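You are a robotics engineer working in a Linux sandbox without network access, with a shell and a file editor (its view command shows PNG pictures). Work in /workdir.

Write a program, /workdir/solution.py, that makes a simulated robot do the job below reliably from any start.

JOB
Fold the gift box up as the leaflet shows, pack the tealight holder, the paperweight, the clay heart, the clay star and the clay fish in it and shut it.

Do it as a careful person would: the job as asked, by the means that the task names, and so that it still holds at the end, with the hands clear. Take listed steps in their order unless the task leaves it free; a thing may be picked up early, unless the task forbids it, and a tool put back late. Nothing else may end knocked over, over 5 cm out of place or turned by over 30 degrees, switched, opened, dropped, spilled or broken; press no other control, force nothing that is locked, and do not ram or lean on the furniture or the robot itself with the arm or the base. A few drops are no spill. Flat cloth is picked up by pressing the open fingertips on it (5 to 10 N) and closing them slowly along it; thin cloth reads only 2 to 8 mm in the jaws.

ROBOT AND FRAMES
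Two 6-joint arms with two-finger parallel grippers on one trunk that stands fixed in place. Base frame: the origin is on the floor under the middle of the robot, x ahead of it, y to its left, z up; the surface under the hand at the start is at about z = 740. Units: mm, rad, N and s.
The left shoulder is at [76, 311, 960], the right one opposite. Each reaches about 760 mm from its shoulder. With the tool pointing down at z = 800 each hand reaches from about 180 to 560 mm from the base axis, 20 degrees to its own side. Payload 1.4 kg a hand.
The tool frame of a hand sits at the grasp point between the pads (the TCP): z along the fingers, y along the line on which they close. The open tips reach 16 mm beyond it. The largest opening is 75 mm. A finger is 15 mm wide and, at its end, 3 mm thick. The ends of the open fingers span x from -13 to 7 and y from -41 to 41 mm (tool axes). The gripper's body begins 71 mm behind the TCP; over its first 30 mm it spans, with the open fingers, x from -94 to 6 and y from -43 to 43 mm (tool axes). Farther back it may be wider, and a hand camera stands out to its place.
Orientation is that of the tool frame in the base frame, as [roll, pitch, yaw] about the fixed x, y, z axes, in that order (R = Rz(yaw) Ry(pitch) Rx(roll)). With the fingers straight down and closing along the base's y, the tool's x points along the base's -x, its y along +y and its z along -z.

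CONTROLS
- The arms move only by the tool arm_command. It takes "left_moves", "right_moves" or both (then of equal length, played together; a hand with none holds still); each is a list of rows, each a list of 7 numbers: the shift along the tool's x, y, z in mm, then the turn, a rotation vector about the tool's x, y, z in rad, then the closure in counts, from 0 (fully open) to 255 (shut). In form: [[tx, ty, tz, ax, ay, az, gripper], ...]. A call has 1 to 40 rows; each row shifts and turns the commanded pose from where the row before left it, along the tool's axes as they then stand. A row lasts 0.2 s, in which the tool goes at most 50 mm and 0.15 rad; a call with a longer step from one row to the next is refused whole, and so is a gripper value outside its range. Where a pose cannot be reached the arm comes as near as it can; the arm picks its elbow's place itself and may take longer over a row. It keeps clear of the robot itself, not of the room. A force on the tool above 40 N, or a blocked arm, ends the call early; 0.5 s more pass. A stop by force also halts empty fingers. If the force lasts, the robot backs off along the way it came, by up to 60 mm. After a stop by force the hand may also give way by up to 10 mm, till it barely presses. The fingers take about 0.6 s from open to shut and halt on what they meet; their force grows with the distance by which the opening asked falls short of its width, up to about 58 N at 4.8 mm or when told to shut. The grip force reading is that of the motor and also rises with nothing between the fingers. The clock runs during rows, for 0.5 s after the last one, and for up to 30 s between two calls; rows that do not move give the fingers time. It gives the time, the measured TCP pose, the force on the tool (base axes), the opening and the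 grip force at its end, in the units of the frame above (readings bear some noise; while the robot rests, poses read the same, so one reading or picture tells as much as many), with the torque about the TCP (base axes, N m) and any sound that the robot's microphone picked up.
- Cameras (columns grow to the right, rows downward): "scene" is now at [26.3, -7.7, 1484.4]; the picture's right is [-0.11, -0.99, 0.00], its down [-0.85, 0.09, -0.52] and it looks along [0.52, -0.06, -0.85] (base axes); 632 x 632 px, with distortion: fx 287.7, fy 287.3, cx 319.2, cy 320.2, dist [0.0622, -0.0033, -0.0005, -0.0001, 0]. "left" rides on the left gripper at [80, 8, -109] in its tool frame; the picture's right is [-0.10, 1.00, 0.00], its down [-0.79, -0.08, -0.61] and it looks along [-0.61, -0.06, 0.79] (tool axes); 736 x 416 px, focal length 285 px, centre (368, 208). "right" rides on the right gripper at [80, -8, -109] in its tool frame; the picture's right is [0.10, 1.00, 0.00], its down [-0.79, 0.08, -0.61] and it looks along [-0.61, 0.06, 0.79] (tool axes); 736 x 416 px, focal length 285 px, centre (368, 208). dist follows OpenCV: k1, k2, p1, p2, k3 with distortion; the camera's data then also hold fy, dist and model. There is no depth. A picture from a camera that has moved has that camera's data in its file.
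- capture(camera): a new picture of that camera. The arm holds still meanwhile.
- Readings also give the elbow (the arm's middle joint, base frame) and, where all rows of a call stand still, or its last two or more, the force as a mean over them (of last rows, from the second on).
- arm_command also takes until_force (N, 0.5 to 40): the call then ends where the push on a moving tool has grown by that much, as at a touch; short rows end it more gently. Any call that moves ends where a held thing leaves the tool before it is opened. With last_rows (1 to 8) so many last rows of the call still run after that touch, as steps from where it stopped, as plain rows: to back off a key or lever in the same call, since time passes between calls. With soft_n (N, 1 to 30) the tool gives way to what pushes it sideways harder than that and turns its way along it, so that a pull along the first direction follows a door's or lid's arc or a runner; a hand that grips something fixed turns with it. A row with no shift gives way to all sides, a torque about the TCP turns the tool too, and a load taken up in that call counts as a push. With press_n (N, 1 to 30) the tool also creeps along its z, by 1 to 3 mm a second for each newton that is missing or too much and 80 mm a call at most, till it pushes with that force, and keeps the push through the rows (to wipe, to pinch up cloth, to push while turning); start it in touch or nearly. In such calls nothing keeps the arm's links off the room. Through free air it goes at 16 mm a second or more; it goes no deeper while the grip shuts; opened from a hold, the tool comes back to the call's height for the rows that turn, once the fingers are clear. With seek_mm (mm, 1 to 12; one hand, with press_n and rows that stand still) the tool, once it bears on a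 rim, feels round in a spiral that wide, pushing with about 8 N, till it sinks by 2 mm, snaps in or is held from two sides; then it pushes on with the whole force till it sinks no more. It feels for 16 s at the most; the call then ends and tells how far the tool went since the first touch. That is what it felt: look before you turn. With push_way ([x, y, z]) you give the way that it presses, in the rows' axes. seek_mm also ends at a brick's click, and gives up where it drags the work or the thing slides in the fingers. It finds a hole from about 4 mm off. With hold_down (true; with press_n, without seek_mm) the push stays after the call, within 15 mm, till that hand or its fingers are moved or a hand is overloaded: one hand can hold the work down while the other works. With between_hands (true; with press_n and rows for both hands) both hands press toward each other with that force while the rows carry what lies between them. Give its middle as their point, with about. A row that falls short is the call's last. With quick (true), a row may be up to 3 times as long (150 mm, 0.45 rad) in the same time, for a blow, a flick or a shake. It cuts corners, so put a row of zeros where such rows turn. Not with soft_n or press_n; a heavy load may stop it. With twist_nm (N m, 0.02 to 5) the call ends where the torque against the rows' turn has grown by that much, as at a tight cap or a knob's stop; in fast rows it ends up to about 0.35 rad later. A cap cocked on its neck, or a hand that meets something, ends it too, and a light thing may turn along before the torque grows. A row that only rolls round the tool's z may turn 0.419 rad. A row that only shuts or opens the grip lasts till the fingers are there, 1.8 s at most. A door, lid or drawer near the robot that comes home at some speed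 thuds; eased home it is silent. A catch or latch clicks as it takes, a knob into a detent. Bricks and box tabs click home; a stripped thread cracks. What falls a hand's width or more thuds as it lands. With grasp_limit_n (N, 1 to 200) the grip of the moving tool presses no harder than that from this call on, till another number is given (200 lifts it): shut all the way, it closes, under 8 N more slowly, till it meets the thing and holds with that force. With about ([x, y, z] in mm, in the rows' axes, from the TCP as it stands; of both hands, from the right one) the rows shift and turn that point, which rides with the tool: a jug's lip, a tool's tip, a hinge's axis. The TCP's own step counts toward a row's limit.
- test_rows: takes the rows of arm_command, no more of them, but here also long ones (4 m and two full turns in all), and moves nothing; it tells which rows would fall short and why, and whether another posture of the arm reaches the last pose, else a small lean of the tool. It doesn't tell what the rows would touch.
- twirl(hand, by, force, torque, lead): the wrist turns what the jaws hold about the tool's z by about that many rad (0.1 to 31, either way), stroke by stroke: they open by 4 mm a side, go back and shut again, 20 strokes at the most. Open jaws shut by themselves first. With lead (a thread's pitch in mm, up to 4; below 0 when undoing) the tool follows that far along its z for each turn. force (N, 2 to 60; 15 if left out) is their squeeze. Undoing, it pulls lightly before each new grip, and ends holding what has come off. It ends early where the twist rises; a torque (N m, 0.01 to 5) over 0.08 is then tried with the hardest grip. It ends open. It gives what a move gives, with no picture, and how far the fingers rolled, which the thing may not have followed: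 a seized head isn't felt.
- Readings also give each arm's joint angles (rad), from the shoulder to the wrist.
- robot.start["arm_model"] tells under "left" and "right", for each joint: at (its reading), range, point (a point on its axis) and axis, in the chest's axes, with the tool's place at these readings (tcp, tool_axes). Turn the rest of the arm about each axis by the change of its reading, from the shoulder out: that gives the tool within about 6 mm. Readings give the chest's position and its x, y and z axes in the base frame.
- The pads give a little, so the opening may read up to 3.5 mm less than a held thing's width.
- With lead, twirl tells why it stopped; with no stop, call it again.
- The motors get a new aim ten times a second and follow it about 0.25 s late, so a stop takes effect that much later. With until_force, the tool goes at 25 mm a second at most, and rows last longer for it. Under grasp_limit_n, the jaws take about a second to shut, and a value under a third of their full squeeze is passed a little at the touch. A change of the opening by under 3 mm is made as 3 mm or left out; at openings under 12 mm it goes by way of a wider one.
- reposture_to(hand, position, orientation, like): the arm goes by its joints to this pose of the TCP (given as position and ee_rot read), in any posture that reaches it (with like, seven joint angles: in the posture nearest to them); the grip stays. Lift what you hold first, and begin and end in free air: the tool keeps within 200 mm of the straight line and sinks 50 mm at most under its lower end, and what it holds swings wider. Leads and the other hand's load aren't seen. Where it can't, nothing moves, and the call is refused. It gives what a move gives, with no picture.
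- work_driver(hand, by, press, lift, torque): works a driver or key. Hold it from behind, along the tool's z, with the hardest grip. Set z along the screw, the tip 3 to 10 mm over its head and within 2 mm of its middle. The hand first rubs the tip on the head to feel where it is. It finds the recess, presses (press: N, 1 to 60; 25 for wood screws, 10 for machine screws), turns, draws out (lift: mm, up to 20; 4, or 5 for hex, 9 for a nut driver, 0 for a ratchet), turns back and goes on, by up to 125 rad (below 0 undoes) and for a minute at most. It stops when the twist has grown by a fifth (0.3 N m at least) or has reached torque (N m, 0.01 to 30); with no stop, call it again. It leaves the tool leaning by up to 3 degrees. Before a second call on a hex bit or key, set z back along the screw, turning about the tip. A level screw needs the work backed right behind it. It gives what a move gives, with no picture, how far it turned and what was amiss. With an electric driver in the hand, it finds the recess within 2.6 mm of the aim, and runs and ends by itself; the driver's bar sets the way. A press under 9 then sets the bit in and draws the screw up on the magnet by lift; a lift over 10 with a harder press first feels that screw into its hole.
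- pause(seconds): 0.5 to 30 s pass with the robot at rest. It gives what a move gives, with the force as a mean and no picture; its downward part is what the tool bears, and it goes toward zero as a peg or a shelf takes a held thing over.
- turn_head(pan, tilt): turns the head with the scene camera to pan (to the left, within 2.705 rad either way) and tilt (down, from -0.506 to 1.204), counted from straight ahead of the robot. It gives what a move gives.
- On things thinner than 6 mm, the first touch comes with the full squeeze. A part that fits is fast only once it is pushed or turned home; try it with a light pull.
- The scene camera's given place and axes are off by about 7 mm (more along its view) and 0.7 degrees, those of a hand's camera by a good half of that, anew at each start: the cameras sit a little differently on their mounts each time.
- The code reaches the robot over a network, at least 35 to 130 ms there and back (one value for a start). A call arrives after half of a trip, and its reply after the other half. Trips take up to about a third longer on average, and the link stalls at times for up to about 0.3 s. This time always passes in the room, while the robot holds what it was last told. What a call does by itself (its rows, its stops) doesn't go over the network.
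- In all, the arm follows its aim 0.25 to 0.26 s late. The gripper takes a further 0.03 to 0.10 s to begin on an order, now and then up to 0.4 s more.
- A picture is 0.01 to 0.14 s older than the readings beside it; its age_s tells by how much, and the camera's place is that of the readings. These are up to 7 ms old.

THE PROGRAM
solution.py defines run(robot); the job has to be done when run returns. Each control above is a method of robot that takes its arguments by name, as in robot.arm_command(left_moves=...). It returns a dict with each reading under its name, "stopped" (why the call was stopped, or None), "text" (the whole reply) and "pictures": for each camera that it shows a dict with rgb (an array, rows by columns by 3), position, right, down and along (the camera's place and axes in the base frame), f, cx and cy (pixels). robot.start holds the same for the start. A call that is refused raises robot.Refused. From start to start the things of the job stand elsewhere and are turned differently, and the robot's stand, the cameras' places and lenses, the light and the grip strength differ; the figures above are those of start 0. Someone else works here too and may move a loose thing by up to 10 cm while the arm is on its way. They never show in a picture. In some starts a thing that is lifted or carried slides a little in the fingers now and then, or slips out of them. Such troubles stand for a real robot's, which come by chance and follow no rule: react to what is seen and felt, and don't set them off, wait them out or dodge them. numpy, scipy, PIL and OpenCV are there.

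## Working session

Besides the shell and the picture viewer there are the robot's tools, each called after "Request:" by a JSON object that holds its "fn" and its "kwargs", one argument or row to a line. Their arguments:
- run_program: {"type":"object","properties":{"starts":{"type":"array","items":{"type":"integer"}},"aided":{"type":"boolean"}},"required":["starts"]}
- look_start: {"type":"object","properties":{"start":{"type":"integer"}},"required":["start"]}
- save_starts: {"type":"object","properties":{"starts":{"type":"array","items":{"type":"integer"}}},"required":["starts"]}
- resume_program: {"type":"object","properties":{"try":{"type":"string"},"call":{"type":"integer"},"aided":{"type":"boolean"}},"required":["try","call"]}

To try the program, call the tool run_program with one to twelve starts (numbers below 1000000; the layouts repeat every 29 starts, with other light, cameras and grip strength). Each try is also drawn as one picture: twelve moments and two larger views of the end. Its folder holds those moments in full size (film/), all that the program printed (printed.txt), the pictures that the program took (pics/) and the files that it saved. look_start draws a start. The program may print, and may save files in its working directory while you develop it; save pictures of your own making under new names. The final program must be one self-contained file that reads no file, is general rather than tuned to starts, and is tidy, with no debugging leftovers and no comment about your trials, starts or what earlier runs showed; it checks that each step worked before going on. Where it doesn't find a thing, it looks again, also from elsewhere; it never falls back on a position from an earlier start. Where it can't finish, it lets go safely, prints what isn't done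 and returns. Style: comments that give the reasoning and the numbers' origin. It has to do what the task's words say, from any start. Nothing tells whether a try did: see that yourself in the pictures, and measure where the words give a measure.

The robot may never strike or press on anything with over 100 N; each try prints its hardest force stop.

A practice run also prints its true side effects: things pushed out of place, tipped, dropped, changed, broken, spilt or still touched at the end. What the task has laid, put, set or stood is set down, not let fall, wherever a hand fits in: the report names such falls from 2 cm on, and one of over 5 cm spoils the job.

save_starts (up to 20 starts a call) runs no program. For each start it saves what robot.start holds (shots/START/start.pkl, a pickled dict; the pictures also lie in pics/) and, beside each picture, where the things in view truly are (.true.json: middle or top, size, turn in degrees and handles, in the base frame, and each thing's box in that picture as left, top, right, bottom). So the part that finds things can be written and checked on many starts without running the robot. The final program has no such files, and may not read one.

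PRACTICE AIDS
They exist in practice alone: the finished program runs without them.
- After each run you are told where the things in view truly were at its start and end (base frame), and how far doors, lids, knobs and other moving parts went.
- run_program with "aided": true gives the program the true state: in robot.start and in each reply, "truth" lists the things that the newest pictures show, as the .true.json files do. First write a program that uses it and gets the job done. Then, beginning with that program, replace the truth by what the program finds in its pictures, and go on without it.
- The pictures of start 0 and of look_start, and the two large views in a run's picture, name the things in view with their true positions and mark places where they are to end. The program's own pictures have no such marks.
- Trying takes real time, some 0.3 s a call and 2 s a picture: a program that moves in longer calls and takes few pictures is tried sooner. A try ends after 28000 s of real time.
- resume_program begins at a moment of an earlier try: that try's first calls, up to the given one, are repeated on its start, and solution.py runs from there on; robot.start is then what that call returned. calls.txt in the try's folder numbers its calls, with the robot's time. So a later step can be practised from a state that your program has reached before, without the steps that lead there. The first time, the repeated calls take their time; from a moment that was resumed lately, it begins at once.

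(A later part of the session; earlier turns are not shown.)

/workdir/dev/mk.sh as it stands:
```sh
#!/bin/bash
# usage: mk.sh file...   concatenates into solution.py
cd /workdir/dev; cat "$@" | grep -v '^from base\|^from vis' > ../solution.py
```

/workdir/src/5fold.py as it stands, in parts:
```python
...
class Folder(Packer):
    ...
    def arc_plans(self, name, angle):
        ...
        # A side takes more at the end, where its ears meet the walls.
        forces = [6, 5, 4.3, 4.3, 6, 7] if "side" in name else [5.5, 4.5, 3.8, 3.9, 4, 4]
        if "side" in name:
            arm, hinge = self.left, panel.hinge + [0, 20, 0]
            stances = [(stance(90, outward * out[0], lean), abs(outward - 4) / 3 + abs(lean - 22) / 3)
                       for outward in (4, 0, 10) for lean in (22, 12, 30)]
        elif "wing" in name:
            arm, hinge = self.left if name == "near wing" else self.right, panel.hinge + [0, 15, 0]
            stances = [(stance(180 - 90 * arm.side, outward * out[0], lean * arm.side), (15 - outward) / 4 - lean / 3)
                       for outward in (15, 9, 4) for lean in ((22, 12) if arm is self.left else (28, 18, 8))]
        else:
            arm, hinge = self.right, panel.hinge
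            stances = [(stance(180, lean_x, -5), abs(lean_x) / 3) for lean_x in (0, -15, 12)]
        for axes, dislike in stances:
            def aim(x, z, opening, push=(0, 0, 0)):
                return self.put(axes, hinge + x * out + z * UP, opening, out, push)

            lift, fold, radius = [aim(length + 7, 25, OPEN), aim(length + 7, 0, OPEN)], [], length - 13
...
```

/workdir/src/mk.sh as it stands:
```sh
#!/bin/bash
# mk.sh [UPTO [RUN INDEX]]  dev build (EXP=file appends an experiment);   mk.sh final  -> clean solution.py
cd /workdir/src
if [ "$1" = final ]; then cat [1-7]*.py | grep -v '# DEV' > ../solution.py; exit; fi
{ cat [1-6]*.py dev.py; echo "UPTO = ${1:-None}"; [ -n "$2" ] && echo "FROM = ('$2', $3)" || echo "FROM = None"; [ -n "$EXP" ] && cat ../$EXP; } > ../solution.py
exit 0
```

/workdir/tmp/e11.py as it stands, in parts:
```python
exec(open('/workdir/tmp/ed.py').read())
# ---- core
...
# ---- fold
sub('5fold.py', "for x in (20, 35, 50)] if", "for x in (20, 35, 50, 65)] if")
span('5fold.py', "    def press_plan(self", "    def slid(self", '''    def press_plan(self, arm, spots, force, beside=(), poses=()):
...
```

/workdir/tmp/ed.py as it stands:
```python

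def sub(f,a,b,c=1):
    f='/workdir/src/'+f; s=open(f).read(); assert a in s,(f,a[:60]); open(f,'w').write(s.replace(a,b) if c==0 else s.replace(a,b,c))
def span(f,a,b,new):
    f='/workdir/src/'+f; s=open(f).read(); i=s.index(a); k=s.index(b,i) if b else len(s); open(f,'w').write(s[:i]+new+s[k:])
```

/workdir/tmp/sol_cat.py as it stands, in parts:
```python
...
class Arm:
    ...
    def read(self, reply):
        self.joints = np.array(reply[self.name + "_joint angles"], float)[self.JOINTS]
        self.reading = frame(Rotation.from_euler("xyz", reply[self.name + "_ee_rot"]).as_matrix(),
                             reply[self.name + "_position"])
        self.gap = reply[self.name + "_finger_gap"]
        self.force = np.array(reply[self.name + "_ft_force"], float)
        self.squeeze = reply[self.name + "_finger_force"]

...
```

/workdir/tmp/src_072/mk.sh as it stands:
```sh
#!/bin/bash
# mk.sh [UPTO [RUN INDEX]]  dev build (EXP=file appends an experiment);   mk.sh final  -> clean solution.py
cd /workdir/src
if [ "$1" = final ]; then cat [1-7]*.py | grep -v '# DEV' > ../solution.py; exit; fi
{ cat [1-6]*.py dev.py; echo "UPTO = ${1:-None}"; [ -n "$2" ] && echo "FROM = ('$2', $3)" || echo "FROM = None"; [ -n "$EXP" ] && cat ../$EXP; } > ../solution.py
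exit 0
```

```bash
cd /workdir; python - <<'EOF'
exec(open('/workdir/tmp/ed.py').read())
sub('5fold.py', '''(15 - outward) / 4 - lean / 3)
                       for outward in (15, 9, 4) for lean in ((22, 12) if arm is self.left else (28, 18, 8))]''', '''(15 - outward) / 4 + abs(lean - 26) / 3)
                       for outward in (15, 9, 4) for lean in (29, 22, 12)]''')
EOF
(python tmp/mock.py v 18 > tmp/m18.txt 2>&1 &) ; python tmp/mock.py q 22 2>&1 | cut -c1-200; sleep 5; grep -v "item\|held\|down\|follow" tmp/m18.txt | cut -c1-170
```

```text
22 (349.0, 9.0, 6.0) 173.0 529 OK t 1076 cpu 71
      SLIDE [377.  10.]
      SLIDE [353.  10.]
      SLIDE [377.  10.]
      SHIFT clay fish [635. 208.] -> [377. -23.] tilt 48
      SHIFT clay heart [223. 355.] -> [327.  40.] tilt 15
18 (412.0, 99.0, 2.0) 228.5 595 OK t 1067 cpu 61
    == 0 find the blank t 0 calls 0 cpu 0 near 0
    == 1 find the left arm's errors t 4 calls 1 cpu 1 near 396
    == 2 find the right arm's errors t 52 calls 12 cpu 2 near 257
    == 3 look at the blank t 97 calls 23 cpu 4 near 261
    == 4 slide the blank into reach t 97 calls 23 cpu 4 near 999
      SLIDE [377.  10.]
      SHIFT paperweight [ 535. -299.] -> [ 405. -410.] tilt 0
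    == 5 fold the near side up t 141 calls 42 cpu 10 near 312
      plan left 12.2 10.9 [ 0.1 -0.2 -1. ] (29, array([ 24.8, -55. ,   2.7]))
      plan left 25.2 20.0 [ 0.1 -0.4 -0.9] (30, array([ 19.9, -27.7,   3.3]))
    == 6 fold the far side up t 220 calls 67 cpu 14 near 38
      plan left 19.3 12.7 [-0.1 -0.3 -0.9] (30, array([-20.6, -27.7,   4.7]))
      plan left 22.4 20.0 [-0.1 -0.4 -0.9] (30, array([-50. , -22.6,   4.4]))
    == 7 fold the near front ear in t 302 calls 92 cpu 17 near 33
      plan left 22.2 17.8 [ 0.1  0.  -1. ] (30, array([   2.7, -195.3,    3.5]))
    == 8 fold the far front ear in t 335 calls 100 cpu 18 near 87
      plan left 31.3 20.0 [-0.1 -0.4 -0.9] (30, array([   2.7, -195.3,    3.5]))
    == 9 fold the near back ear in t 370 calls 108 cpu 19 near 33
      plan right 34.4 15.5 [ 0.1 -0.  -1. ] (30, array([  2.8, 107.7,   4.7]))
    == 10 fold the far back ear in t 403 calls 116 cpu 20 near 43
      plan right 22.8 20.0 [-0.1  0.2 -1. ] (30, array([ -5. , 109.4,   3.9]))
    == 11 roll the front wall t 441 calls 124 cpu 22 near 65
      plan left 43.4 20.0 [ 0.  -0.1 -1. ] (30, array([  2. , -41. ,   5.9]))
      plan left 48.7 20.0 [ 0.  -0.7 -0.7] (30, array([ -7.9, 112.1,   5.6]))
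      plan left 49.3 20.0 [ 0.  -0.5 -0.9] (30, array([  2.7, -40.7,   4.7]))
      plan left 24.3 20.0 [ 0.  0. -1.] (27, array([  4.8, -47.6,   3.3]))
      plan left 49.8 20.0 [ 0.  -0.5 -0.9] (30, array([  4.2, -42.7,   5.4]))
    == 12 fold the far wing up t 601 calls 193 cpu 27 near 28
      plan right 35.2 20.0 [-0.1  0.2 -1. ] (19, array([ -30.6, -167.3,    4.7]))
      plan right 38.0 17.5 [-0.1  0.5 -0.9] (22, array([ -33. , -174.7,    4.8]))
    == 13 fold the near wing up t 676 calls 218 cpu 31 near 18
      plan left 16.0 13.0 [ 0.1 -0.5 -0.8] (30, array([  34.9, -280. ,    2.7]))
      plan left 19.0 17.7 [ 0.2 -0.4 -0.9] (30, array([  14.8, -265. ,    2.7]))
    == 14 fold the flap up t 757 calls 245 cpu 34 near 35
      plan right 49.6 20.0 [ 0.   0.1 -1. ] (30, array([   5.2, -160. ,    4.4]))
      plan right 51.0 20.0 [ 0.   0.1 -1. ] (30, array([   5.2, -160. ,    4.4]))
    == 15 pack the clay fish t 830 calls 265 cpu 37 near 37
      SHIFT clay fish [554. 331.] -> [377. -23.] tilt 0
    == 16 pack the tealight holder t 857 calls 274 cpu 42 near 336
      SHIFT tealight holder [ 312. -414.] -> [326. -32.] tilt 0
    == 17 pack the paperweight t 881 calls 283 cpu 46 near 355
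      SHIFT paperweight [ 405. -410.] -> [427. -32.] tilt 0
    == 18 pack the clay heart t 913 calls 293 cpu 51 near 369
      SHIFT clay heart [388. 496.] -> [327.  40.] tilt 0
    == 19 pack the clay star t 937 calls 302 cpu 55 near 356
      SHIFT clay star [292. 346.] -> [427.  40.] tilt 0
    == 20 shut the box t 964 calls 311 cpu 60 near 374
      plan right 30.9 20.0 [ 0.4  0.5 -0.8] (30, array([ 2.8, 15.7,  4.7]))
```

```bash
cd /workdir; src/mk.sh; tail -3 solution.py
```

```text
    pickle.dump(LOG, open('log.pkl', 'wb'))
UPTO = None
FROM = None
```

Request:
{"fn": "run_program", "kwargs": {
  "starts": [18,22,14,15,19,10,3,7],
  "aided": true
}}

```text
start 18: the program ran to its end; ended at 576 s after 213 calls; force stops 0; side effects: none; picture: runs/078_start18/film.png
truly, at the start (base frame, mm): gift box middle [412.0, 99.0, 741.0], turned -178.0 degrees; tealight holder middle [312.0, -414.0, 749.0], turned 127.0 degrees; gift box inside top [412.0, 97.0, 743.0], turned -178.0 degrees; paperweight middle [535.0, -299.0, 749.0], turned -63.0 degrees; clay heart middle [388.0, 496.0, 748.0], turned 177.0 degrees; clay star middle [292.0, 346.0, 748.0], turned -171.0 degrees; clay fish middle [554.0, 331.0, 748.0], turned 111.0 degrees; gift box right lid wing middle [307.0, -127.0, 741.0], turned to 0.0 degrees (shut 90.0, open 0.0); gift box right back ear middle [294.0, -17.0, 741.0], turned to 0.0 degrees (shut 90.0, open 0.0); gift box lid middle [419.0, -121.0, 741.0], turned to 0.0 degrees (shut 90.0, open 0.0); gift box back wall middle [416.0, -14.0, 741.0], turned to -0.0 degrees (shut 90.0, open 0.0); gift box lid flap middle [422.0, -223.0, 741.0], turned to 0.0 degrees (shut 90.0, open 0.0); gift box right side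 middle [290.0, 95.0, 741.0], turned to 0.0 degrees (shut 90.0, open 0.0); gift box left lid wing middle [531.0, -120.0, 741.0], turned to 0.0 degrees (shut 90.0, open 0.0); gift box left back ear middle [538.0, -9.0, 741.0], turned to 0.0 degrees (shut 90.0, open 0.0); gift box left side middle [534.0, 102.0, 741.0], turned to 0.0 degrees (shut 90.0, open 0.0)
truly, at the end (base frame, mm): gift box middle [389.0, 10.0, 741.0], turned -175.0 degrees; tealight holder middle [312.0, -414.0, 749.0], turned 127.0 degrees; gift box inside top [389.0, 8.0, 743.0], turned -175.0 degrees; paperweight middle [410.0, -416.0, 749.0], turned -83.0 degrees; clay heart middle [388.0, 496.0, 748.0], turned 177.0 degrees; clay star middle [292.0, 346.0, 748.0], turned -171.0 degrees; clay fish middle [554.0, 331.0, 748.0], turned 111.0 degrees; gift box lid flap middle [416.0, -311.0, 742.0], turned to 0.0 degrees (shut 90.0, open 0.0); gift box right lid wing middle [296.0, -221.0, 742.0], turned to 0.0 degrees (shut 90.0, open 0.0); gift box lid middle [407.0, -209.0, 742.0], turned to -0.1 degrees (shut 90.0, open 0.0); gift box inner wall middle [375.0, 179.0, 742.0], turned to 0.1 degrees (shut 90.0, open 0.0); gift box wall top middle [377.0, 150.0, 742.0], turned to -0.1 degrees (shut 90.0, open 0.0); gift box right front ear middle [277.0, 113.0, 767.0], turned to -10.9 degrees (shut 90.0, open 0.0); gift box left lid wing middle [519.0, -203.0, 742.0], turned to 0.0 degrees (shut 90.0, open 0.0); gift box front wall middle [380.0, 122.0, 742.0], turned to 0.3 degrees (shut 90.0, open 0.0); gift box right back ear middle [295.0, -110.0, 767.0], turned to -10.9 degrees (shut 90.0, open 0.0)
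truly, parts that move: gift box right lid wing turns from 90 (shut) to 0 (open) degrees: 0 at the start, 0 to 0.1 on the way, 0 at the end; gift box right back ear turns from 90 (shut) to 0 (open) degrees: 0 at the start, -25 to 0.1 on the way, -10.9 at the end; gift box lid turns from 90 (shut) to 0 (open) degrees: 0 at the start, -0.2 to 0 on the way, -0.1 at the end; gift box back wall turns from 90 (shut) to 0 (open) degrees: -0 at the start, -0 to 0.2 on the way, 0.1 at the end; gift box lid flap turns from 90 (shut) to 0 (open) degrees: 0 at the start, -0.1 to 0 on the way, 0 at the end; gift box right side turns from 90 (shut) to 0 (open) degrees: 0 at the start, 0 to 145.1 on the way, 86.3 at the end; gift box left lid wing turns from 90 (shut) to 0 (open) degrees: 0 at the start, 0 to 0.1 on the way, 0 at the end; gift box left back ear turns from 90 (shut) to 0 (open) degrees: 0 at the start, 0 to 0.1 on the way, 0.1 at the end

start 22: the program ran to its end; ended at 1505 s after 565 calls; force stops 0; side effects: none; picture: runs/078_start22/film.png
truly, at the start (base frame, mm): gift box middle [349.0, 9.0, 741.0], turned -174.0 degrees; tealight holder middle [384.0, -489.0, 749.0], turned 94.0 degrees; gift box inside top [349.0, 7.0, 743.0], turned -174.0 degrees; paperweight middle [482.0, -448.0, 749.0], turned 83.0 degrees; clay heart middle [223.0, 355.0, 748.0], turned 31.0 degrees; clay star middle [296.0, 278.0, 748.0], turned 166.0 degrees; clay fish middle [635.0, 208.0, 748.0], turned -89.0 degrees; gift box front wall middle [338.0, 121.0, 741.0], turned to -0.0 degrees (shut 90.0, open 0.0); gift box wall top middle [335.0, 150.0, 741.0], turned to -0.0 degrees (shut 90.0, open 0.0); gift box inner wall middle [332.0, 178.0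, 741.0], turned to -0.0 degrees (shut 90.0, open 0.0); gift box right front ear middle [216.0, 109.0, 741.0], turned to -0.0 degrees (shut 90.0, open 0.0); gift box right side middle [227.0, -3.0, 741.0], turned to 0.0 degrees (shut 90.0, open 0.0); gift box left front ear middle [459.0, 133.0, 741.0], turned to -0.0 degrees (shut 90.0, open 0.0); gift box left side middle [470.0, 21.0, 741.0], turned to 0.0 degrees (shut 90.0, open 0.0); gift box right back ear middle [238.0, -114.0, 741.0], turned to 0.0 degrees (shut 90.0, open 0.0); gift box right lid wing middle [259.0, -223.0, 741.0], turned to 0.0 degrees (shut 90.0, open 0.0)
truly, at the end (base frame, mm): gift box middle [367.0, 235.0, 741.0], turned -154.0 degrees; tealight holder middle [339.0, 175.0, 752.0], turned -175.0 degrees; gift box inside top [368.0, 233.0, 743.0], turned -154.0 degrees; paperweight middle [429.0, 215.0, 752.0], turned -92.0 degrees; clay heart middle [313.0, 233.0, 751.0], turned -32.0 degrees; clay star middle [396.0, 285.0, 751.0], turned 70.0 degrees; clay fish middle [383.0, 201.0, 751.0], turned -64.0 degrees; gift box wall top middle [331.0, 310.0, 792.0], turned to 95.0 degrees (shut 90.0, open 0.0); gift box front wall middle [329.0, 313.0, 767.0], turned to 89.5 degrees (shut 90.0, open 0.0); gift box inner wall middle [332.0, 307.0, 767.0], turned to 84.2 degrees (shut 90.0, open 0.0); gift box left side middle [454.0, 277.0, 767.0], turned to 89.8 degrees (shut 90.0, open 0.0); gift box lid flap middle [401.0, 165.0, 959.0], turned to -20.1 degrees (shut 90.0, open 0.0); gift box left lid wing middle [481.0, 204.0, 858.0], turned to 97.0 degrees (shut 90.0, open 0.0); gift box right side middle [280.0, 193.0, 767.0], turned to 89.8 degrees (shut 90.0, open 0.0); gift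 box lid middle [409.0, 147.0, 860.0], turned to 54.9 degrees (shut 90.0, open 0.0); gift box right lid wing middle [318.0, 125.0, 858.0], turned to 91.5 degrees (shut 90.0, open 0.0)
truly, parts that move: gift box front wall turns from 90 (shut) to 0 (open) degrees: -0 at the start, -0.1 to 90.9 on the way, 89.5 at the end; gift box wall top turns from 90 (shut) to 0 (open) degrees: -0 at the start, -0.2 to 142.9 on the way, 95 at the end; gift box inner wall turns from 90 (shut) to 0 (open) degrees: -0 at the start, -0 to 107 on the way, 84.2 at the end; gift box right front ear turns from 90 (shut) to 0 (open) degrees: -0 at the start, -26.5 to 147.2 on the way, 89.6 at the end; gift box right side turns from 90 (shut) to 0 (open) degrees: 0 at the start, 0 to 145.7 on the way, 89.8 at the end; gift box left front ear turns from 90 (shut) to 0 (open) degrees: -0 at the start, -27.9 to 147.4 on the way, 89.6 at the end; gift box left side turns from 90 (shut) to 0 (open) degrees: 0 at the start, 0 to 146.8 on the way, 89.8 at the end; gift box right back ear turns from 90 (shut) to 0 (open) degrees: 0 at the start, -26.5 to 161.7 on the way, 93.1 at the end

start 14: the program ran to its end; ended at 563 s after 203 calls; force stops 0; side effects: none; picture: runs/078_start14/film.png
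truly, at the start (base frame, mm): gift box middle [481.0, 68.0, 741.0], turned -169.0 degrees; tealight holder middle [411.0, -412.0, 749.0], turned 85.0 degrees; gift box inside top [482.0, 67.0, 743.0], turned -169.0 degrees; paperweight middle [696.0, -373.0, 749.0], turned -143.0 degrees; clay heart middle [471.0, 371.0, 748.0], turned -2.0 degrees; clay star middle [384.0, 308.0, 748.0], turned 85.0 degrees; clay fish middle [586.0, 373.0, 748.0], turned -150.0 degrees; gift box right front ear middle [340.0, 155.0, 741.0], turned to -0.0 degrees (shut 90.0, open 0.0); gift box right side middle [361.0, 45.0, 741.0], turned to 0.0 degrees (shut 90.0, open 0.0); gift box front wall middle [460.0, 179.0, 741.0], turned to -0.0 degrees (shut 90.0, open 0.0); gift box wall top middle [454.0, 207.0, 741.0], turned to -0.0 degrees (shut 90.0, open 0.0); gift box inner wall middle [449.0, 235.0, 741.0], turned to -0.0 degrees (shut 90.0, open 0.0); gift box right back ear middle [383.0, -65.0, 741.0], turned to 0.0 degrees (shut 90.0, open 0.0); gift box left front ear middle [579.0, 202.0, 741.0], turned to -0.0 degrees (shut 90.0, open 0.0); gift box back wall middle [503.0, -42.0, 741.0], turned to -0.0 degrees (shut 90.0, open 0.0); gift box lid flap middle [543.0, -247.0, 741.0], turned to 0.0 degrees (shut 90.0, open 0.0)
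truly, at the end (base frame, mm): gift box middle [406.0, 6.0, 741.0], turned -176.0 degrees; tealight holder middle [411.0, -412.0, 749.0], turned 85.0 degrees; gift box inside top [406.0, 4.0, 743.0], turned -176.0 degrees; paperweight middle [696.0, -373.0, 749.0], turned -143.0 degrees; clay heart middle [471.0, 371.0, 748.0], turned -2.0 degrees; clay star middle [384.0, 308.0, 748.0], turned 85.0 degrees; clay fish middle [586.0, 373.0, 748.0], turned -150.0 degrees; gift box lid flap middle [428.0, -315.0, 742.0], turned to 0.0 degrees (shut 90.0, open 0.0); gift box right lid wing middle [310.0, -224.0, 742.0], turned to 0.1 degrees (shut 90.0, open 0.0); gift box lid middle [421.0, -213.0, 742.0], turned to -0.2 degrees (shut 90.0, open 0.0); gift box inner wall middle [394.0, 175.0, 742.0], turned to 0.1 degrees (shut 90.0, open 0.0); gift box wall top middle [396.0, 147.0, 742.0], turned to -0.1 degrees (shut 90.0, open 0.0); gift box right front ear middle [297.0, 111.0, 767.0], turned to -5.7 degrees (shut 90.0, open 0.0); gift box left lid wing middle [533.0, -209.0, 742.0], turned to 0.1 degrees (shut 90.0, open 0.0); gift box right back ear middle [312.0, -113.0, 767.0], turned to -5.6 degrees (shut 90.0, open 0.0); gift box front wall middle [398.0, 118.0, 742.0], turned to 0.3 degrees (shut 90.0, open 0.0)
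truly, parts that move: gift box right front ear turns from 90 (shut) to 0 (open) degrees: -0 at the start, -17.4 to -0 on the way, -5.7 at the end; gift box right side turns from 90 (shut) to 0 (open) degrees: 0 at the start, 0 to 142.3 on the way, 84.4 at the end; gift box front wall turns from 90 (shut) to 0 (open) degrees: -0 at the start, -0 to 0.3 on the way, 0.3 at the end; gift box wall top turns from 90 (shut) to 0 (open) degrees: -0 at the start, -0.2 to -0 on the way, -0.1 at the end; gift box inner wall turns from 90 (shut) to 0 (open) degrees: -0 at the start, -0 to 0.2 on the way, 0.1 at the end; gift box right back ear turns from 90 (shut) to 0 (open) degrees: 0 at the start, -17.3 to 0.1 on the way, -5.6 at the end; gift box left front ear turns from 90 (shut) to 0 (open) degrees: -0 at the start, -0 to 0.2 on the way, 0.1 at the end; gift box back wall turns from 90 (shut) to 0 (open) degrees: -0 at the start, -0 to 0.2 on the way, 0.1 at the end

start 15: the program ran to its end; ended at 646 s after 236 calls; force stops 0; side effects: none; picture: runs/078_start15/film.png
truly, at the start (base frame, mm): gift box middle [484.0, 75.0, 741.0], turned 172.0 degrees; tealight holder middle [413.0, -497.0, 749.0], turned 97.0 degrees; gift box inside top [484.0, 74.0, 743.0], turned 172.0 degrees; paperweight middle [643.0, -338.0, 749.0], turned -160.0 degrees; clay heart middle [421.0, 387.0, 748.0], turned 126.0 degrees; clay star middle [701.0, 327.0, 748.0], turned 129.0 degrees; clay fish middle [768.0, 234.0, 748.0], turned -109.0 degrees; gift box lid flap middle [438.0, -243.0, 741.0], turned to 0.0 degrees (shut 90.0, open 0.0); gift box right lid wing middle [342.0, -129.0, 741.0], turned to 0.0 degrees (shut 90.0, open 0.0); gift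 box right front ear middle [379.0, 204.0, 741.0], turned to -0.0 degrees (shut 90.0, open 0.0); gift box inner wall middle [508.0, 243.0, 741.0], turned to -0.0 degrees (shut 90.0, open 0.0); gift box lid middle [453.0, -142.0, 741.0], turned to 0.0 degrees (shut 90.0, open 0.0)
truly, at the end (base frame, mm): gift box middle [372.0, 20.0, 741.0], turned -179.0 degrees; tealight holder middle [413.0, -497.0, 749.0], turned 97.0 degrees; gift box inside top [372.0, 19.0, 743.0], turned -179.0 degrees; paperweight middle [643.0, -338.0, 749.0], turned -160.0 degrees; clay heart middle [421.0, 387.0, 748.0], turned 126.0 degrees; clay star middle [701.0, 327.0, 748.0], turned 129.0 degrees; clay fish middle [768.0, 234.0, 748.0], turned -109.0 degrees; gift box lid flap middle [375.0, -301.0, 742.0], turned to 0.0 degrees (shut 90.0, open 0.0); gift box right lid wing middle [262.0, -204.0, 742.0], turned to 0.1 degrees (shut 90.0, open 0.0); gift box lid middle [374.0, -199.0, 742.0], turned to -0.1 degrees (shut 90.0, open 0.0); gift box inner wall middle [370.0, 190.0, 742.0], turned to 0.1 degrees (shut 90.0, open 0.0); gift box left lid wing middle [486.0, -201.0, 742.0], turned to 0.0 degrees (shut 90.0, open 0.0); gift box wall top middle [370.0, 161.0, 742.0], turned to -0.1 degrees (shut 90.0, open 0.0); gift box right front ear middle [266.0, 131.0, 767.0], turned to -11.4 degrees (shut 90.0, open 0.0); gift box front wall middle [370.0, 133.0, 742.0], turned to 0.0 degrees (shut 90.0, open 0.0); gift box right back ear middle [269.0, -92.0, 767.0], turned to -11.4 degrees (shut 90.0, open 0.0)
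truly, parts that move: gift box lid flap turns from 90 (shut) to 0 (open) degrees: 0 at the start, -0.1 to 0 on the way, 0 at the end; gift box right lid wing turns from 90 (shut) to 0 (open) degrees: 0 at the start, 0 to 0.1 on the way, 0.1 at the end; gift box right front ear turns from 90 (shut) to 0 (open) degrees: -0 at the start, -25.7 to -0 on the way, -11.4 at the end; gift box inner wall turns from 90 (shut) to 0 (open) degrees: -0 at the start, -0 to 0.2 on the way, 0.1 at the end; gift box lid turns from 90 (shut) to 0 (open) degrees: 0 at the start, -0.1 to 0 on the way, -0.1 at the end; gift box wall top turns from 90 (shut) to 0 (open) degrees: -0 at the start, -0.2 to -0 on the way, -0.1 at the end; gift box front wall turns from 90 (shut) to 0 (open) degrees: -0 at the start, -0 to 0.1 on the way, 0 at the end; gift box right back ear turns from 90 (shut) to 0 (open) degrees: 0 at the start, -25.6 to 0.1 on the way, -11.4 at the end

start 19: the program ran to its end; ended at 523 s after 187 calls; force stops 0; side effects: none; picture: runs/078_start19/film.png
truly, at the start (base frame, mm): gift box middle [442.0, 10.0, 741.0], turned -172.0 degrees; tealight holder middle [539.0, -443.0, 749.0], turned -73.0 degrees; gift box inside top [443.0, 8.0, 743.0], turned -172.0 degrees; paperweight middle [371.0, -439.0, 749.0], turned -78.0 degrees; clay heart middle [316.0, 271.0, 748.0], turned -161.0 degrees; clay star middle [740.0, 274.0, 748.0], turned -146.0 degrees; clay fish middle [551.0, 265.0, 748.0], turned -42.0 degrees; gift box right lid wing middle [361.0, -226.0, 741.0], turned to 0.0 degrees (shut 90.0, open 0.0); gift box right back ear middle [337.0, -117.0, 741.0], turned to 0.0 degrees (shut 90.0, open 0.0); gift box lid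 middle [472.0, -208.0, 741.0], turned to 0.0 degrees (shut 90.0, open 0.0); gift box back wall middle [457.0, -101.0, 741.0], turned to -0.0 degrees (shut 90.0, open 0.0); gift box right side middle [321.0, -7.0, 741.0], turned to 0.0 degrees (shut 90.0, open 0.0); gift box lid flap middle [486.0, -309.0, 741.0], turned to 0.0 degrees (shut 90.0, open 0.0); gift box right front ear middle [306.0, 105.0, 741.0], turned to -0.0 degrees (shut 90.0, open 0.0); gift box left lid wing middle [583.0, -196.0, 741.0], turned to 0.0 degrees (shut 90.0, open 0.0); gift box left back ear middle [578.0, -85.0, 741.0], turned to 0.0 degrees (shut 90.0, open 0.0)
truly, at the end (base frame, mm): gift box middle [388.0, 8.0, 741.0], turned -177.0 degrees; tealight holder middle [539.0, -443.0, 749.0], turned -73.0 degrees; gift box inside top [388.0, 6.0, 743.0], turned -177.0 degrees; paperweight middle [371.0, -439.0, 749.0], turned -78.0 degrees; clay heart middle [316.0, 271.0, 748.0], turned -161.0 degrees; clay star middle [740.0, 274.0, 748.0], turned -146.0 degrees; clay fish middle [551.0, 265.0, 748.0], turned -42.0 degrees; gift box lid flap middle [402.0, -314.0, 741.0], turned to 0.0 degrees (shut 90.0, open 0.0); gift box right lid wing middle [286.0, -220.0, 742.0], turned to 0.1 degrees (shut 90.0, open 0.0); gift box lid middle [398.0, -211.0, 742.0], turned to -0.1 degrees (shut 90.0, open 0.0); gift box inner wall middle [380.0, 177.0, 742.0], turned to 0.1 degrees (shut 90.0, open 0.0); gift box wall top middle [381.0, 149.0, 742.0], turned to -0.2 degrees (shut 90.0, open 0.0); gift box right front ear middle [279.0, 115.0, 767.0], turned to -12.2 degrees (shut 90.0, open 0.0); gift box left lid wing middle [509.0, -210.0, 742.0], turned to 0.0 degrees (shut 90.0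, open 0.0); gift box right back ear middle [289.0, -108.0, 767.0], turned to -12.1 degrees (shut 90.0, open 0.0); gift box front wall middle [383.0, 120.0, 742.0], turned to 0.1 degrees (shut 90.0, open 0.0)
truly, parts that move: gift box right lid wing turns from 90 (shut) to 0 (open) degrees: 0 at the start, 0 to 0.1 on the way, 0.1 at the end; gift box right back ear turns from 90 (shut) to 0 (open) degrees: 0 at the start, -26.8 to 0.2 on the way, -12.1 at the end; gift box lid turns from 90 (shut) to 0 (open) degrees: 0 at the start, -0.1 to 0 on the way, -0.1 at the end; gift box back wall turns from 90 (shut) to 0 (open) degrees: -0 at the start, -0 to 0.1 on the way, 0 at the end; gift box right side turns from 90 (shut) to 0 (open) degrees: 0 at the start, 0 to 145.8 on the way, 86.8 at the end; gift box lid flap turns from 90 (shut) to 0 (open) degrees: 0 at the start, 0 to 0 on the way, 0 at the end; gift box right front ear turns from 90 (shut) to 0 (open) degrees: -0 at the start, -26.8 to -0 on the way, -12.2 at the end; gift box left lid wing turns from 90 (shut) to 0 (open) degrees: 0 at the start, 0 to 0.1 on the way, 0 at the end

start 10: the program ran to its end; ended at 443 s after 160 calls; force stops 0; side effects: none; picture: runs/078_start10/film.png
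truly, at the start (base frame, mm): gift box middle [439.0, 125.0, 741.0], turned 154.0 degrees; tealight holder middle [750.0, -305.0, 749.0], turned 3.0 degrees; gift box inside top [438.0, 124.0, 743.0], turned 154.0 degrees; paperweight middle [434.0, -492.0, 749.0], turned -91.0 degrees; clay heart middle [341.0, 372.0, 748.0], turned -44.0 degrees; clay star middle [695.0, 285.0, 748.0], turned -36.0 degrees; clay fish middle [444.0, 429.0, 748.0], turned -167.0 degrees; gift box right lid wing middle [242.0, -27.0, 741.0], turned to 0.0 degrees (shut 90.0, open 0.0); gift box right side middle [329.0, 178.0, 741.0], turned to 0.0 degrees (shut 90.0, open 0.0); gift box lid middle [344.0, -72.0, 741.0], turned to -0.0 degrees (shut 90.0, open 0.0); gift box right front ear middle [378.0, 280.0, 741.0], turned to -0.0 degrees (shut 90.0, open 0.0); gift box lid flap middle [300.0, -165.0, 741.0], turned to 0.0 degrees (shut 90.0, open 0.0); gift box right back ear middle [281.0, 77.0, 741.0], turned to 0.0 degrees (shut 90.0, open 0.0); gift box back wall middle [391.0, 24.0, 741.0], turned to -0.0 degrees (shut 90.0, open 0.0); gift box front wall middle [488.0, 227.0, 741.0], turned to -0.0 degrees (shut 90.0, open 0.0); gift box wall top middle [500.0, 253.0, 741.0], turned to -0.0 degrees (shut 90.0, open 0.0)
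truly, at the end (base frame, mm): gift box middle [386.0, 4.0, 741.0], turned -179.0 degrees; tealight holder middle [750.0, -305.0, 749.0], turned 3.0 degrees; gift box inside top [386.0, 3.0, 743.0], turned -179.0 degrees; paperweight middle [434.0, -492.0, 749.0], turned -91.0 degrees; clay heart middle [341.0, 372.0, 748.0], turned -44.0 degrees; clay star middle [695.0, 285.0, 748.0], turned -36.0 degrees; clay fish middle [444.0, 429.0, 748.0], turned -167.0 degrees; gift box lid flap middle [390.0, -318.0, 741.0], turned to 0.0 degrees (shut 90.0, open 0.0); gift box right lid wing middle [277.0, -220.0, 742.0], turned to 0.1 degrees (shut 90.0, open 0.0); gift box lid middle [389.0, -215.0, 742.0], turned to -0.0 degrees (shut 90.0, open 0.0); gift box inner wall middle [385.0, 174.0, 742.0], turned to 0.1 degrees (shut 90.0, open 0.0); gift box wall top middle [385.0, 145.0, 742.0], turned to -0.1 degrees (shut 90.0, open 0.0); gift box right front ear middle [276.0, 116.0, 763.0], turned to 0.0 degrees (shut 90.0, open 0.0); gift box left lid wing middle [500.0, -217.0, 742.0], turned to 0.0 degrees (shut 90.0, open 0.0); gift box right back ear middle [278.0, -109.0, 763.0], turned to 0.1 degrees (shut 90.0, open 0.0); gift box front wall middle [385.0, 116.0, 742.0], turned to 0.0 degrees (shut 90.0, open 0.0)
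truly, parts that move: gift box right lid wing turns from 90 (shut) to 0 (open) degrees: 0 at the start, 0 to 0.1 on the way, 0.1 at the end; gift box right side turns from 90 (shut) to 0 (open) degrees: 0 at the start, 0 to 102.3 on the way, 58.9 at the end; gift box lid turns from 90 (shut) to 0 (open) degrees: -0 at the start, -0.1 to -0 on the way, -0 at the end; gift box right front ear turns from 90 (shut) to 0 (open) degrees: -0 at the start, -0 to -0 on the way, 0 at the end; gift box lid flap turns from 90 (shut) to 0 (open) degrees: 0 at the start, -0.1 to 0 on the way, 0 at the end; gift box right back ear turns from 90 (shut) to 0 (open) degrees: 0 at the start, 0 to 0.1 on the way, 0.1 at the end; gift box back wall turns from 90 (shut) to 0 (open) degrees: -0 at the start, -0 to 0.1 on the way, 0 at the end; gift box front wall turns from 90 (shut) to 0 (open) degrees: -0 at the start, -0 to 0.1 on the way, 0 at the end

start 3: the program ran to its end; ended at 602 s after 222 calls; force stops 0; side effects: none; picture: runs/078_start3/film.png
truly, at the start (base frame, mm): gift box middle [435.0, 96.0, 741.0], turned -157.0 degrees; tealight holder middle [533.0, -295.0, 749.0], turned 38.0 degrees; gift box inside top [436.0, 95.0, 743.0], turned -157.0 degrees; paperweight middle [293.0, -335.0, 749.0], turned -45.0 degrees; clay heart middle [433.0, 447.0, 748.0], turned -18.0 degrees; clay star middle [331.0, 348.0, 748.0], turned 175.0 degrees; clay fish middle [546.0, 384.0, 748.0], turned -92.0 degrees; gift box inner wall middle [369.0, 252.0, 741.0], turned to -0.0 degrees (shut 90.0, open 0.0); gift box wall top middle [380.0, 226.0, 741.0], turned to -0.0 degrees (shut 90.0, open 0.0); gift box front wall middle [391.0, 199.0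, 741.0], turned to -0.0 degrees (shut 90.0, open 0.0); gift box right front ear middle [279.0, 152.0, 741.0], turned to -0.0 degrees (shut 90.0, open 0.0); gift box left front ear middle [503.0, 248.0, 741.0], turned to -0.0 degrees (shut 90.0, open 0.0); gift box right side middle [323.0, 48.0, 741.0], turned to 0.0 degrees (shut 90.0, open 0.0); gift box left side middle [548.0, 144.0, 741.0], turned to 0.0 degrees (shut 90.0, open 0.0); gift box back wall middle [480.0, -7.0, 741.0], turned to -0.0 degrees (shut 90.0, open 0.0); gift box right back ear middle [367.0, -55.0, 741.0], turned to 0.0 degrees (shut 90.0, open 0.0)
truly, at the end (base frame, mm): gift box middle [382.0, 4.0, 741.0], turned -179.0 degrees; tealight holder middle [388.0, -416.0, 749.0], turned 19.0 degrees; gift box inside top [382.0, 2.0, 743.0], turned -179.0 degrees; paperweight middle [302.0, -417.0, 749.0], turned -66.0 degrees; clay heart middle [433.0, 447.0, 748.0], turned -18.0 degrees; clay star middle [331.0, 348.0, 748.0], turned 175.0 degrees; clay fish middle [546.0, 384.0, 748.0], turned -92.0 degrees; gift box lid flap middle [388.0, -318.0, 742.0], turned to 0.0 degrees (shut 90.0, open 0.0); gift box right lid wing middle [274.0, -221.0, 742.0], turned to 0.1 degrees (shut 90.0, open 0.0); gift box lid middle [386.0, -216.0, 742.0], turned to -0.1 degrees (shut 90.0, open 0.0); gift box inner wall middle [379.0, 173.0, 742.0], turned to 0.1 degrees (shut 90.0, open 0.0); gift box wall top middle [379.0, 145.0, 742.0], turned to -0.2 degrees (shut 90.0, open 0.0); gift box left lid wing middle [498.0, -217.0, 742.0], turned to 0.0 degrees (shut 90.0, open 0.0); gift box right front ear middle [275.0, 113.0, 767.0], turned to -14.3 degrees (shut 90.0, open 0.0); gift box front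 wall middle [380.0, 116.0, 742.0], turned to 0.1 degrees (shut 90.0, open 0.0); gift box right back ear middle [279.0, -109.0, 767.0], turned to -14.2 degrees (shut 90.0, open 0.0)
truly, parts that move: gift box inner wall turns from 90 (shut) to 0 (open) degrees: -0 at the start, -0 to 0.2 on the way, 0.1 at the end; gift box wall top turns from 90 (shut) to 0 (open) degrees: -0 at the start, -0.2 to -0 on the way, -0.2 at the end; gift box front wall turns from 90 (shut) to 0 (open) degrees: -0 at the start, -0 to 0.1 on the way, 0.1 at the end; gift box right front ear turns from 90 (shut) to 0 (open) degrees: -0 at the start, -30.1 to -0 on the way, -14.3 at the end; gift box left front ear turns from 90 (shut) to 0 (open) degrees: -0 at the start, -0 to -0 on the way, -0 at the end; gift box right side turns from 90 (shut) to 0 (open) degrees: 0 at the start, 0 to 147.3 on the way, 87.7 at the end; gift box left side turns from 90 (shut) to 0 (open) degrees: 0 at the start, 0 to 44.8 on the way, 22.5 at the end; gift box back wall turns from 90 (shut) to 0 (open) degrees: -0 at the start, -0 to 0.2 on the way, 0.1 at the end

start 7: the program ran to its end; ended at 552 s after 210 calls; force stops 0; side effects: none; picture: runs/078_start7/film.png
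truly, at the start (base frame, mm): gift box middle [467.0, 103.0, 741.0], turned 171.0 degrees; tealight holder middle [445.0, -311.0, 749.0], turned -39.0 degrees; gift box inside top [467.0, 101.0, 743.0], turned 171.0 degrees; paperweight middle [332.0, -418.0, 749.0], turned -173.0 degrees; clay heart middle [383.0, 508.0, 748.0], turned 57.0 degrees; clay star middle [334.0, 372.0, 748.0], turned -63.0 degrees; clay fish middle [457.0, 442.0, 748.0], turned 103.0 degrees; gift box right front ear middle [364.0, 233.0, 741.0], turned to -0.0 degrees (shut 90.0, open 0.0); gift box right side middle [346.0, 122.0, 741.0], turned to 0.0 degrees (shut 90.0, open 0.0); gift box wall top middle [489.0, 242.0, 741.0], turned to -0.0 degrees (shut 90.0, open 0.0); gift box front wall middle [485.0, 214.0, 741.0], turned to -0.0 degrees (shut 90.0, open 0.0); gift box inner wall middle [493.0, 271.0, 741.0], turned to -0.0 degrees (shut 90.0, open 0.0); gift box lid flap middle [417.0, -215.0, 741.0], turned to 0.0 degrees (shut 90.0, open 0.0); gift box right back ear middle [329.0, 12.0, 741.0], turned to 0.0 degrees (shut 90.0, open 0.0); gift box left front ear middle [605.0, 195.0, 741.0], turned to -0.0 degrees (shut 90.0, open 0.0); gift box back wall middle [449.0, -8.0, 741.0], turned to -0.0 degrees (shut 90.0, open 0.0)
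truly, at the end (base frame, mm): gift box middle [388.0, 17.0, 741.0], turned -180.0 degrees; tealight holder middle [425.0, -407.0, 749.0], turned -49.0 degrees; gift box inside top [388.0, 15.0, 743.0], turned -180.0 degrees; paperweight middle [332.0, -418.0, 749.0], turned -173.0 degrees; clay heart middle [383.0, 508.0, 748.0], turned 57.0 degrees; clay star middle [334.0, 372.0, 748.0], turned -63.0 degrees; clay fish middle [457.0, 442.0, 748.0], turned 103.0 degrees; gift box lid flap middle [390.0, -305.0, 741.0], turned to 0.0 degrees (shut 90.0, open 0.0); gift box right lid wing middle [278.0, -207.0, 742.0], turned to 0.1 degrees (shut 90.0, open 0.0); gift box lid middle [389.0, -203.0, 742.0], turned to -0.0 degrees (shut 90.0, open 0.0); gift box inner wall middle [386.0, 186.0, 742.0], turned to 0.1 degrees (shut 90.0, open 0.0); gift box wall top middle [386.0, 158.0, 742.0], turned to -0.1 degrees (shut 90.0, open 0.0); gift box left lid wing middle [501.0, -205.0, 742.0], turned to 0.2 degrees (shut 90.0, open 0.0); gift box right front ear middle [283.0, 128.0, 767.0], turned to -9.5 degrees (shut 90.0, open 0.0); gift box front wall middle [387.0, 129.0, 742.0], turned to 0.1 degrees (shut 90.0, open 0.0); gift box right back ear middle [285.0, -96.0, 767.0], turned to -9.5 degrees (shut 90.0, open 0.0)
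truly, parts that move: gift box right front ear turns from 90 (shut) to 0 (open) degrees: -0 at the start, -22.3 to 0.1 on the way, -9.5 at the end; gift box right side turns from 90 (shut) to 0 (open) degrees: 0 at the start, 0 to 144.1 on the way, 85.8 at the end; gift box wall top turns from 90 (shut) to 0 (open) degrees: -0 at the start, -0.2 to -0 on the way, -0.1 at the end; gift box front wall turns from 90 (shut) to 0 (open) degrees: -0 at the start, -0 to 0.1 on the way, 0.1 at the end; gift box inner wall turns from 90 (shut) to 0 (open) degrees: -0 at the start, -0 to 0.3 on the way, 0.1 at the end; gift box lid flap turns from 90 (shut) to 0 (open) degrees: 0 at the start, -0.1 to 0 on the way, 0 at the end; gift box right back ear turns from 90 (shut) to 0 (open) degrees: 0 at the start, -22.3 to 0.1 on the way, -9.5 at the end; gift box left front ear turns from 90 (shut) to 0 (open) degrees: -0 at the start, -0 to 0.2 on the way, 0.1 at the end
```

```bash
cd /workdir; dev/s 078; for s in 18 19 14 7; do echo "--- $s"; awk '/far side up/{p=1} p' runs/078_start$s/out.txt | grep -v '^ look\|hold ' | cut -c1-140 | head -11; done
```

```text
start3 324s/452r looks 4:4 6:6 | 6:T[the edge of the far side slipped out of ]x6 FAILED Trouble('the edge of the far side does not come up')
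start7 279s/397r looks 4:3 6:6 | 6:T[the edge of the far side slipped out of ]x6 FAILED Trouble('the edge of the far side does not come up')
start10 170s/247r looks 4:2 5:6 | 5:T[the edge of the near side slipped out of]x6 FAILED Trouble('the edge of the near side does not come up')
start14 251s/366r looks 6:7 | 6:T[the edge of the far side slipped out of ] 6:left 6:T[the edge of the far side slipped out of ]x5 FAILED Trouble('the edge of the far side does not come up')
start15 288s/397r looks 4:2 6:9 | 1:missx3 6:T[the edge of the far side slipped out of ]x6 FAILED Trouble('the edge of the far side does not come up')
start18 291s/421r looks 4:3 6:6 | 6:T[the edge of the far side slipped out of ]x6 FAILED Trouble('the edge of the far side does not come up')
start19 244s/349r looks 6:6 | 6:T[the edge of the far side slipped out of ]x6 FAILED Trouble('the edge of the far side does not come up')
start22 1149s/1501r looks 4:2 20:6 | FAILED Trouble('could not shut the lid')
--- 18
== 6 fold the far side up (call 123, 291 s, real 421, near 39)
  plan left 20.3 13.4 [-0.1 -0.3 -0.9] (30, array([-20.6, -27.7,   4.7]))
    met l miss [-1.9  0.6  0.7]  gap 60.6 1.4 tilt [ 0.4  0.2 -0.1] err [-0.2  1.1] 0.3
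    tipped l miss [ 2.6 -2.3  3.4]  gap 45.6 0.2 tilt [-0.3 -1.  -0. ] fs=8.1 
    waited l miss [ 2.6 -2.3  3.2]  gap 45.6 0.1 tilt [-0.3 -1.  -0. ] 
TROUBLE the edge of the far side slipped out of the pinch
  plan left 23.9 10.9 [-0.1 -0.5 -0.9] (30, array([-41.1, -22.3,   5.5]))
    met l miss [ 0.9 -1.   0.7]  gap 59.8 1.4 tilt [-0.1 -0.7 -0.1] err [0.3 1.1] -0.7
    tipped l miss [ 0.1 -3.4  2.2]  gap 46.9 7.9 tilt [-0.1  0.4 -0.3] fs=31.6 
    waited l miss [ 0.1 -3.6  2.3]  gap 46.9 7.9 tilt [-0.2  0.3 -0.4] 
TROUBLE the edge of the far side slipped out of the pinch
--- 19
== 6 fold the far side up (call 97, 244 s, real 349, near 40)
  plan left 26.5 10.9 [-0.1 -0.5 -0.9] (29, array([-41.1, -22.3,   5.5]))
    met l miss [ 0.8 -2.1 -0.9]  gap 60.5 0.4 tilt [-0.2 -0.2 -0.2] err [-0.8  0.2] -0.1
    tipped l miss [ 0.5 -3.7  1.2]  gap 46.8 0.0 tilt [-0.3 -0.  -0.2] fs=7.7 
    waited l miss [ 0.5 -3.7  1.2]  gap 46.8 0.0 tilt [-0.3 -0.1 -0.3] 
TROUBLE the edge of the far side slipped out of the pinch
  plan left 21.8 10.9 [-0.1 -0.5 -0.9] (29, array([-41.1, -22.3,   5.5]))
    met l miss [ 3.1 -1.7 -0.9]  gap 60.0 0.9 tilt [-0.2 -1.  -0.3] err [0.6 0.6] 0.0
    tipped l miss [-2.5 -3.2  0.7]  gap 46.3 8.9 tilt [-0.2  0.3 -0.5] fs=28.2 
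    waited l miss [-2.4 -3.1  0.6]  gap 46.3 8.8 tilt [-0.3  0.3 -0.5] 
TROUBLE the edge of the far side slipped out of the pinch
--- 14
== 6 fold the far side up (call 99, 251 s, real 366, near 31)
  plan left -50.3 -59.4 [-0.1 -0.5 -0.9]
    slid r miss [-2.3 -0.5 -1.2] x [-5.5 -0.8  0. ] gap 0.0 44.3  nfe=-5.7 
    slid l miss [ 6.  -0.2  0.8] x [-4.  -0.4  0. ] gap 0.0 43.9  
  plan left 20.1 10.9 [-0.1 -0.5 -0.9] (30, array([-41.1, -22.3,   5.5]))
    met l miss [-0.3  0.   0.7]  gap 60.2 0.7 tilt [-0.1  0.   0.2] err [-1.5  0.4] -0.6
    tipped l miss [ 0.7 -3.1  2.7]  gap 46.6 0.1 tilt [-0.5 -0.1  0.1] fs=7.9 
    waited l miss [ 0.7 -3.1  2.7]  gap 46.6 0.1 tilt [-0.5 -0.1  0.1] 
TROUBLE the edge of the far side slipped out of the pinch
  plan left 14.4 5.3 [-0.1 -0.5 -0.9] (30, array([-41.1, -22.3,   5.5]))
    met l miss [2.  0.  0.4]  gap 59.8 0.6 tilt [-0.  -0.7 -0.4] err [ 0.8 -0.1] -0.3
--- 7
== 6 fold the far side up (call 120, 279 s, real 397, near 39)
  plan left 21.0 10.9 [-0.1 -0.5 -0.9] (30, array([-41.1, -22.3,   5.5]))
    met l miss [ 2.  -2.1 -2.2]  gap 60.5 0.9 tilt [-0.1 -0.6 -0.2] err [ 0.2 -0.4] 0.3
    tipped l miss [ 3.8 -2.8  0.9]  gap 46.5 0.1 tilt [-0.1 -1.1 -0.2] fs=7.6 
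    waited l miss [ 3.7 -2.9  0.9]  gap 46.5 0.1 tilt [-0.1 -1.1 -0.2] 
TROUBLE the edge of the far side slipped out of the pinch
  plan left 15.1 6.1 [-0.1 -0.5 -0.9] (30, array([-41.1, -22.3,   5.5]))
    met l miss [ 3.8 -1.8 -2. ]  gap 59.8 0.4 tilt [-0.2 -1.3 -0.2] err [ 1.6 -0.5] 0.3
    tipped l miss [-2.4 -3.4 -0. ]  gap 46.9 8.7 tilt [ 0.1  0.2 -0.3] fs=30.2 
    waited l miss [-2.1 -2.9  0.3]  gap 46.9 8.7 tilt [-0.   0.2 -0.3] 
TROUBLE the edge of the far side slipped out of the pinch
```

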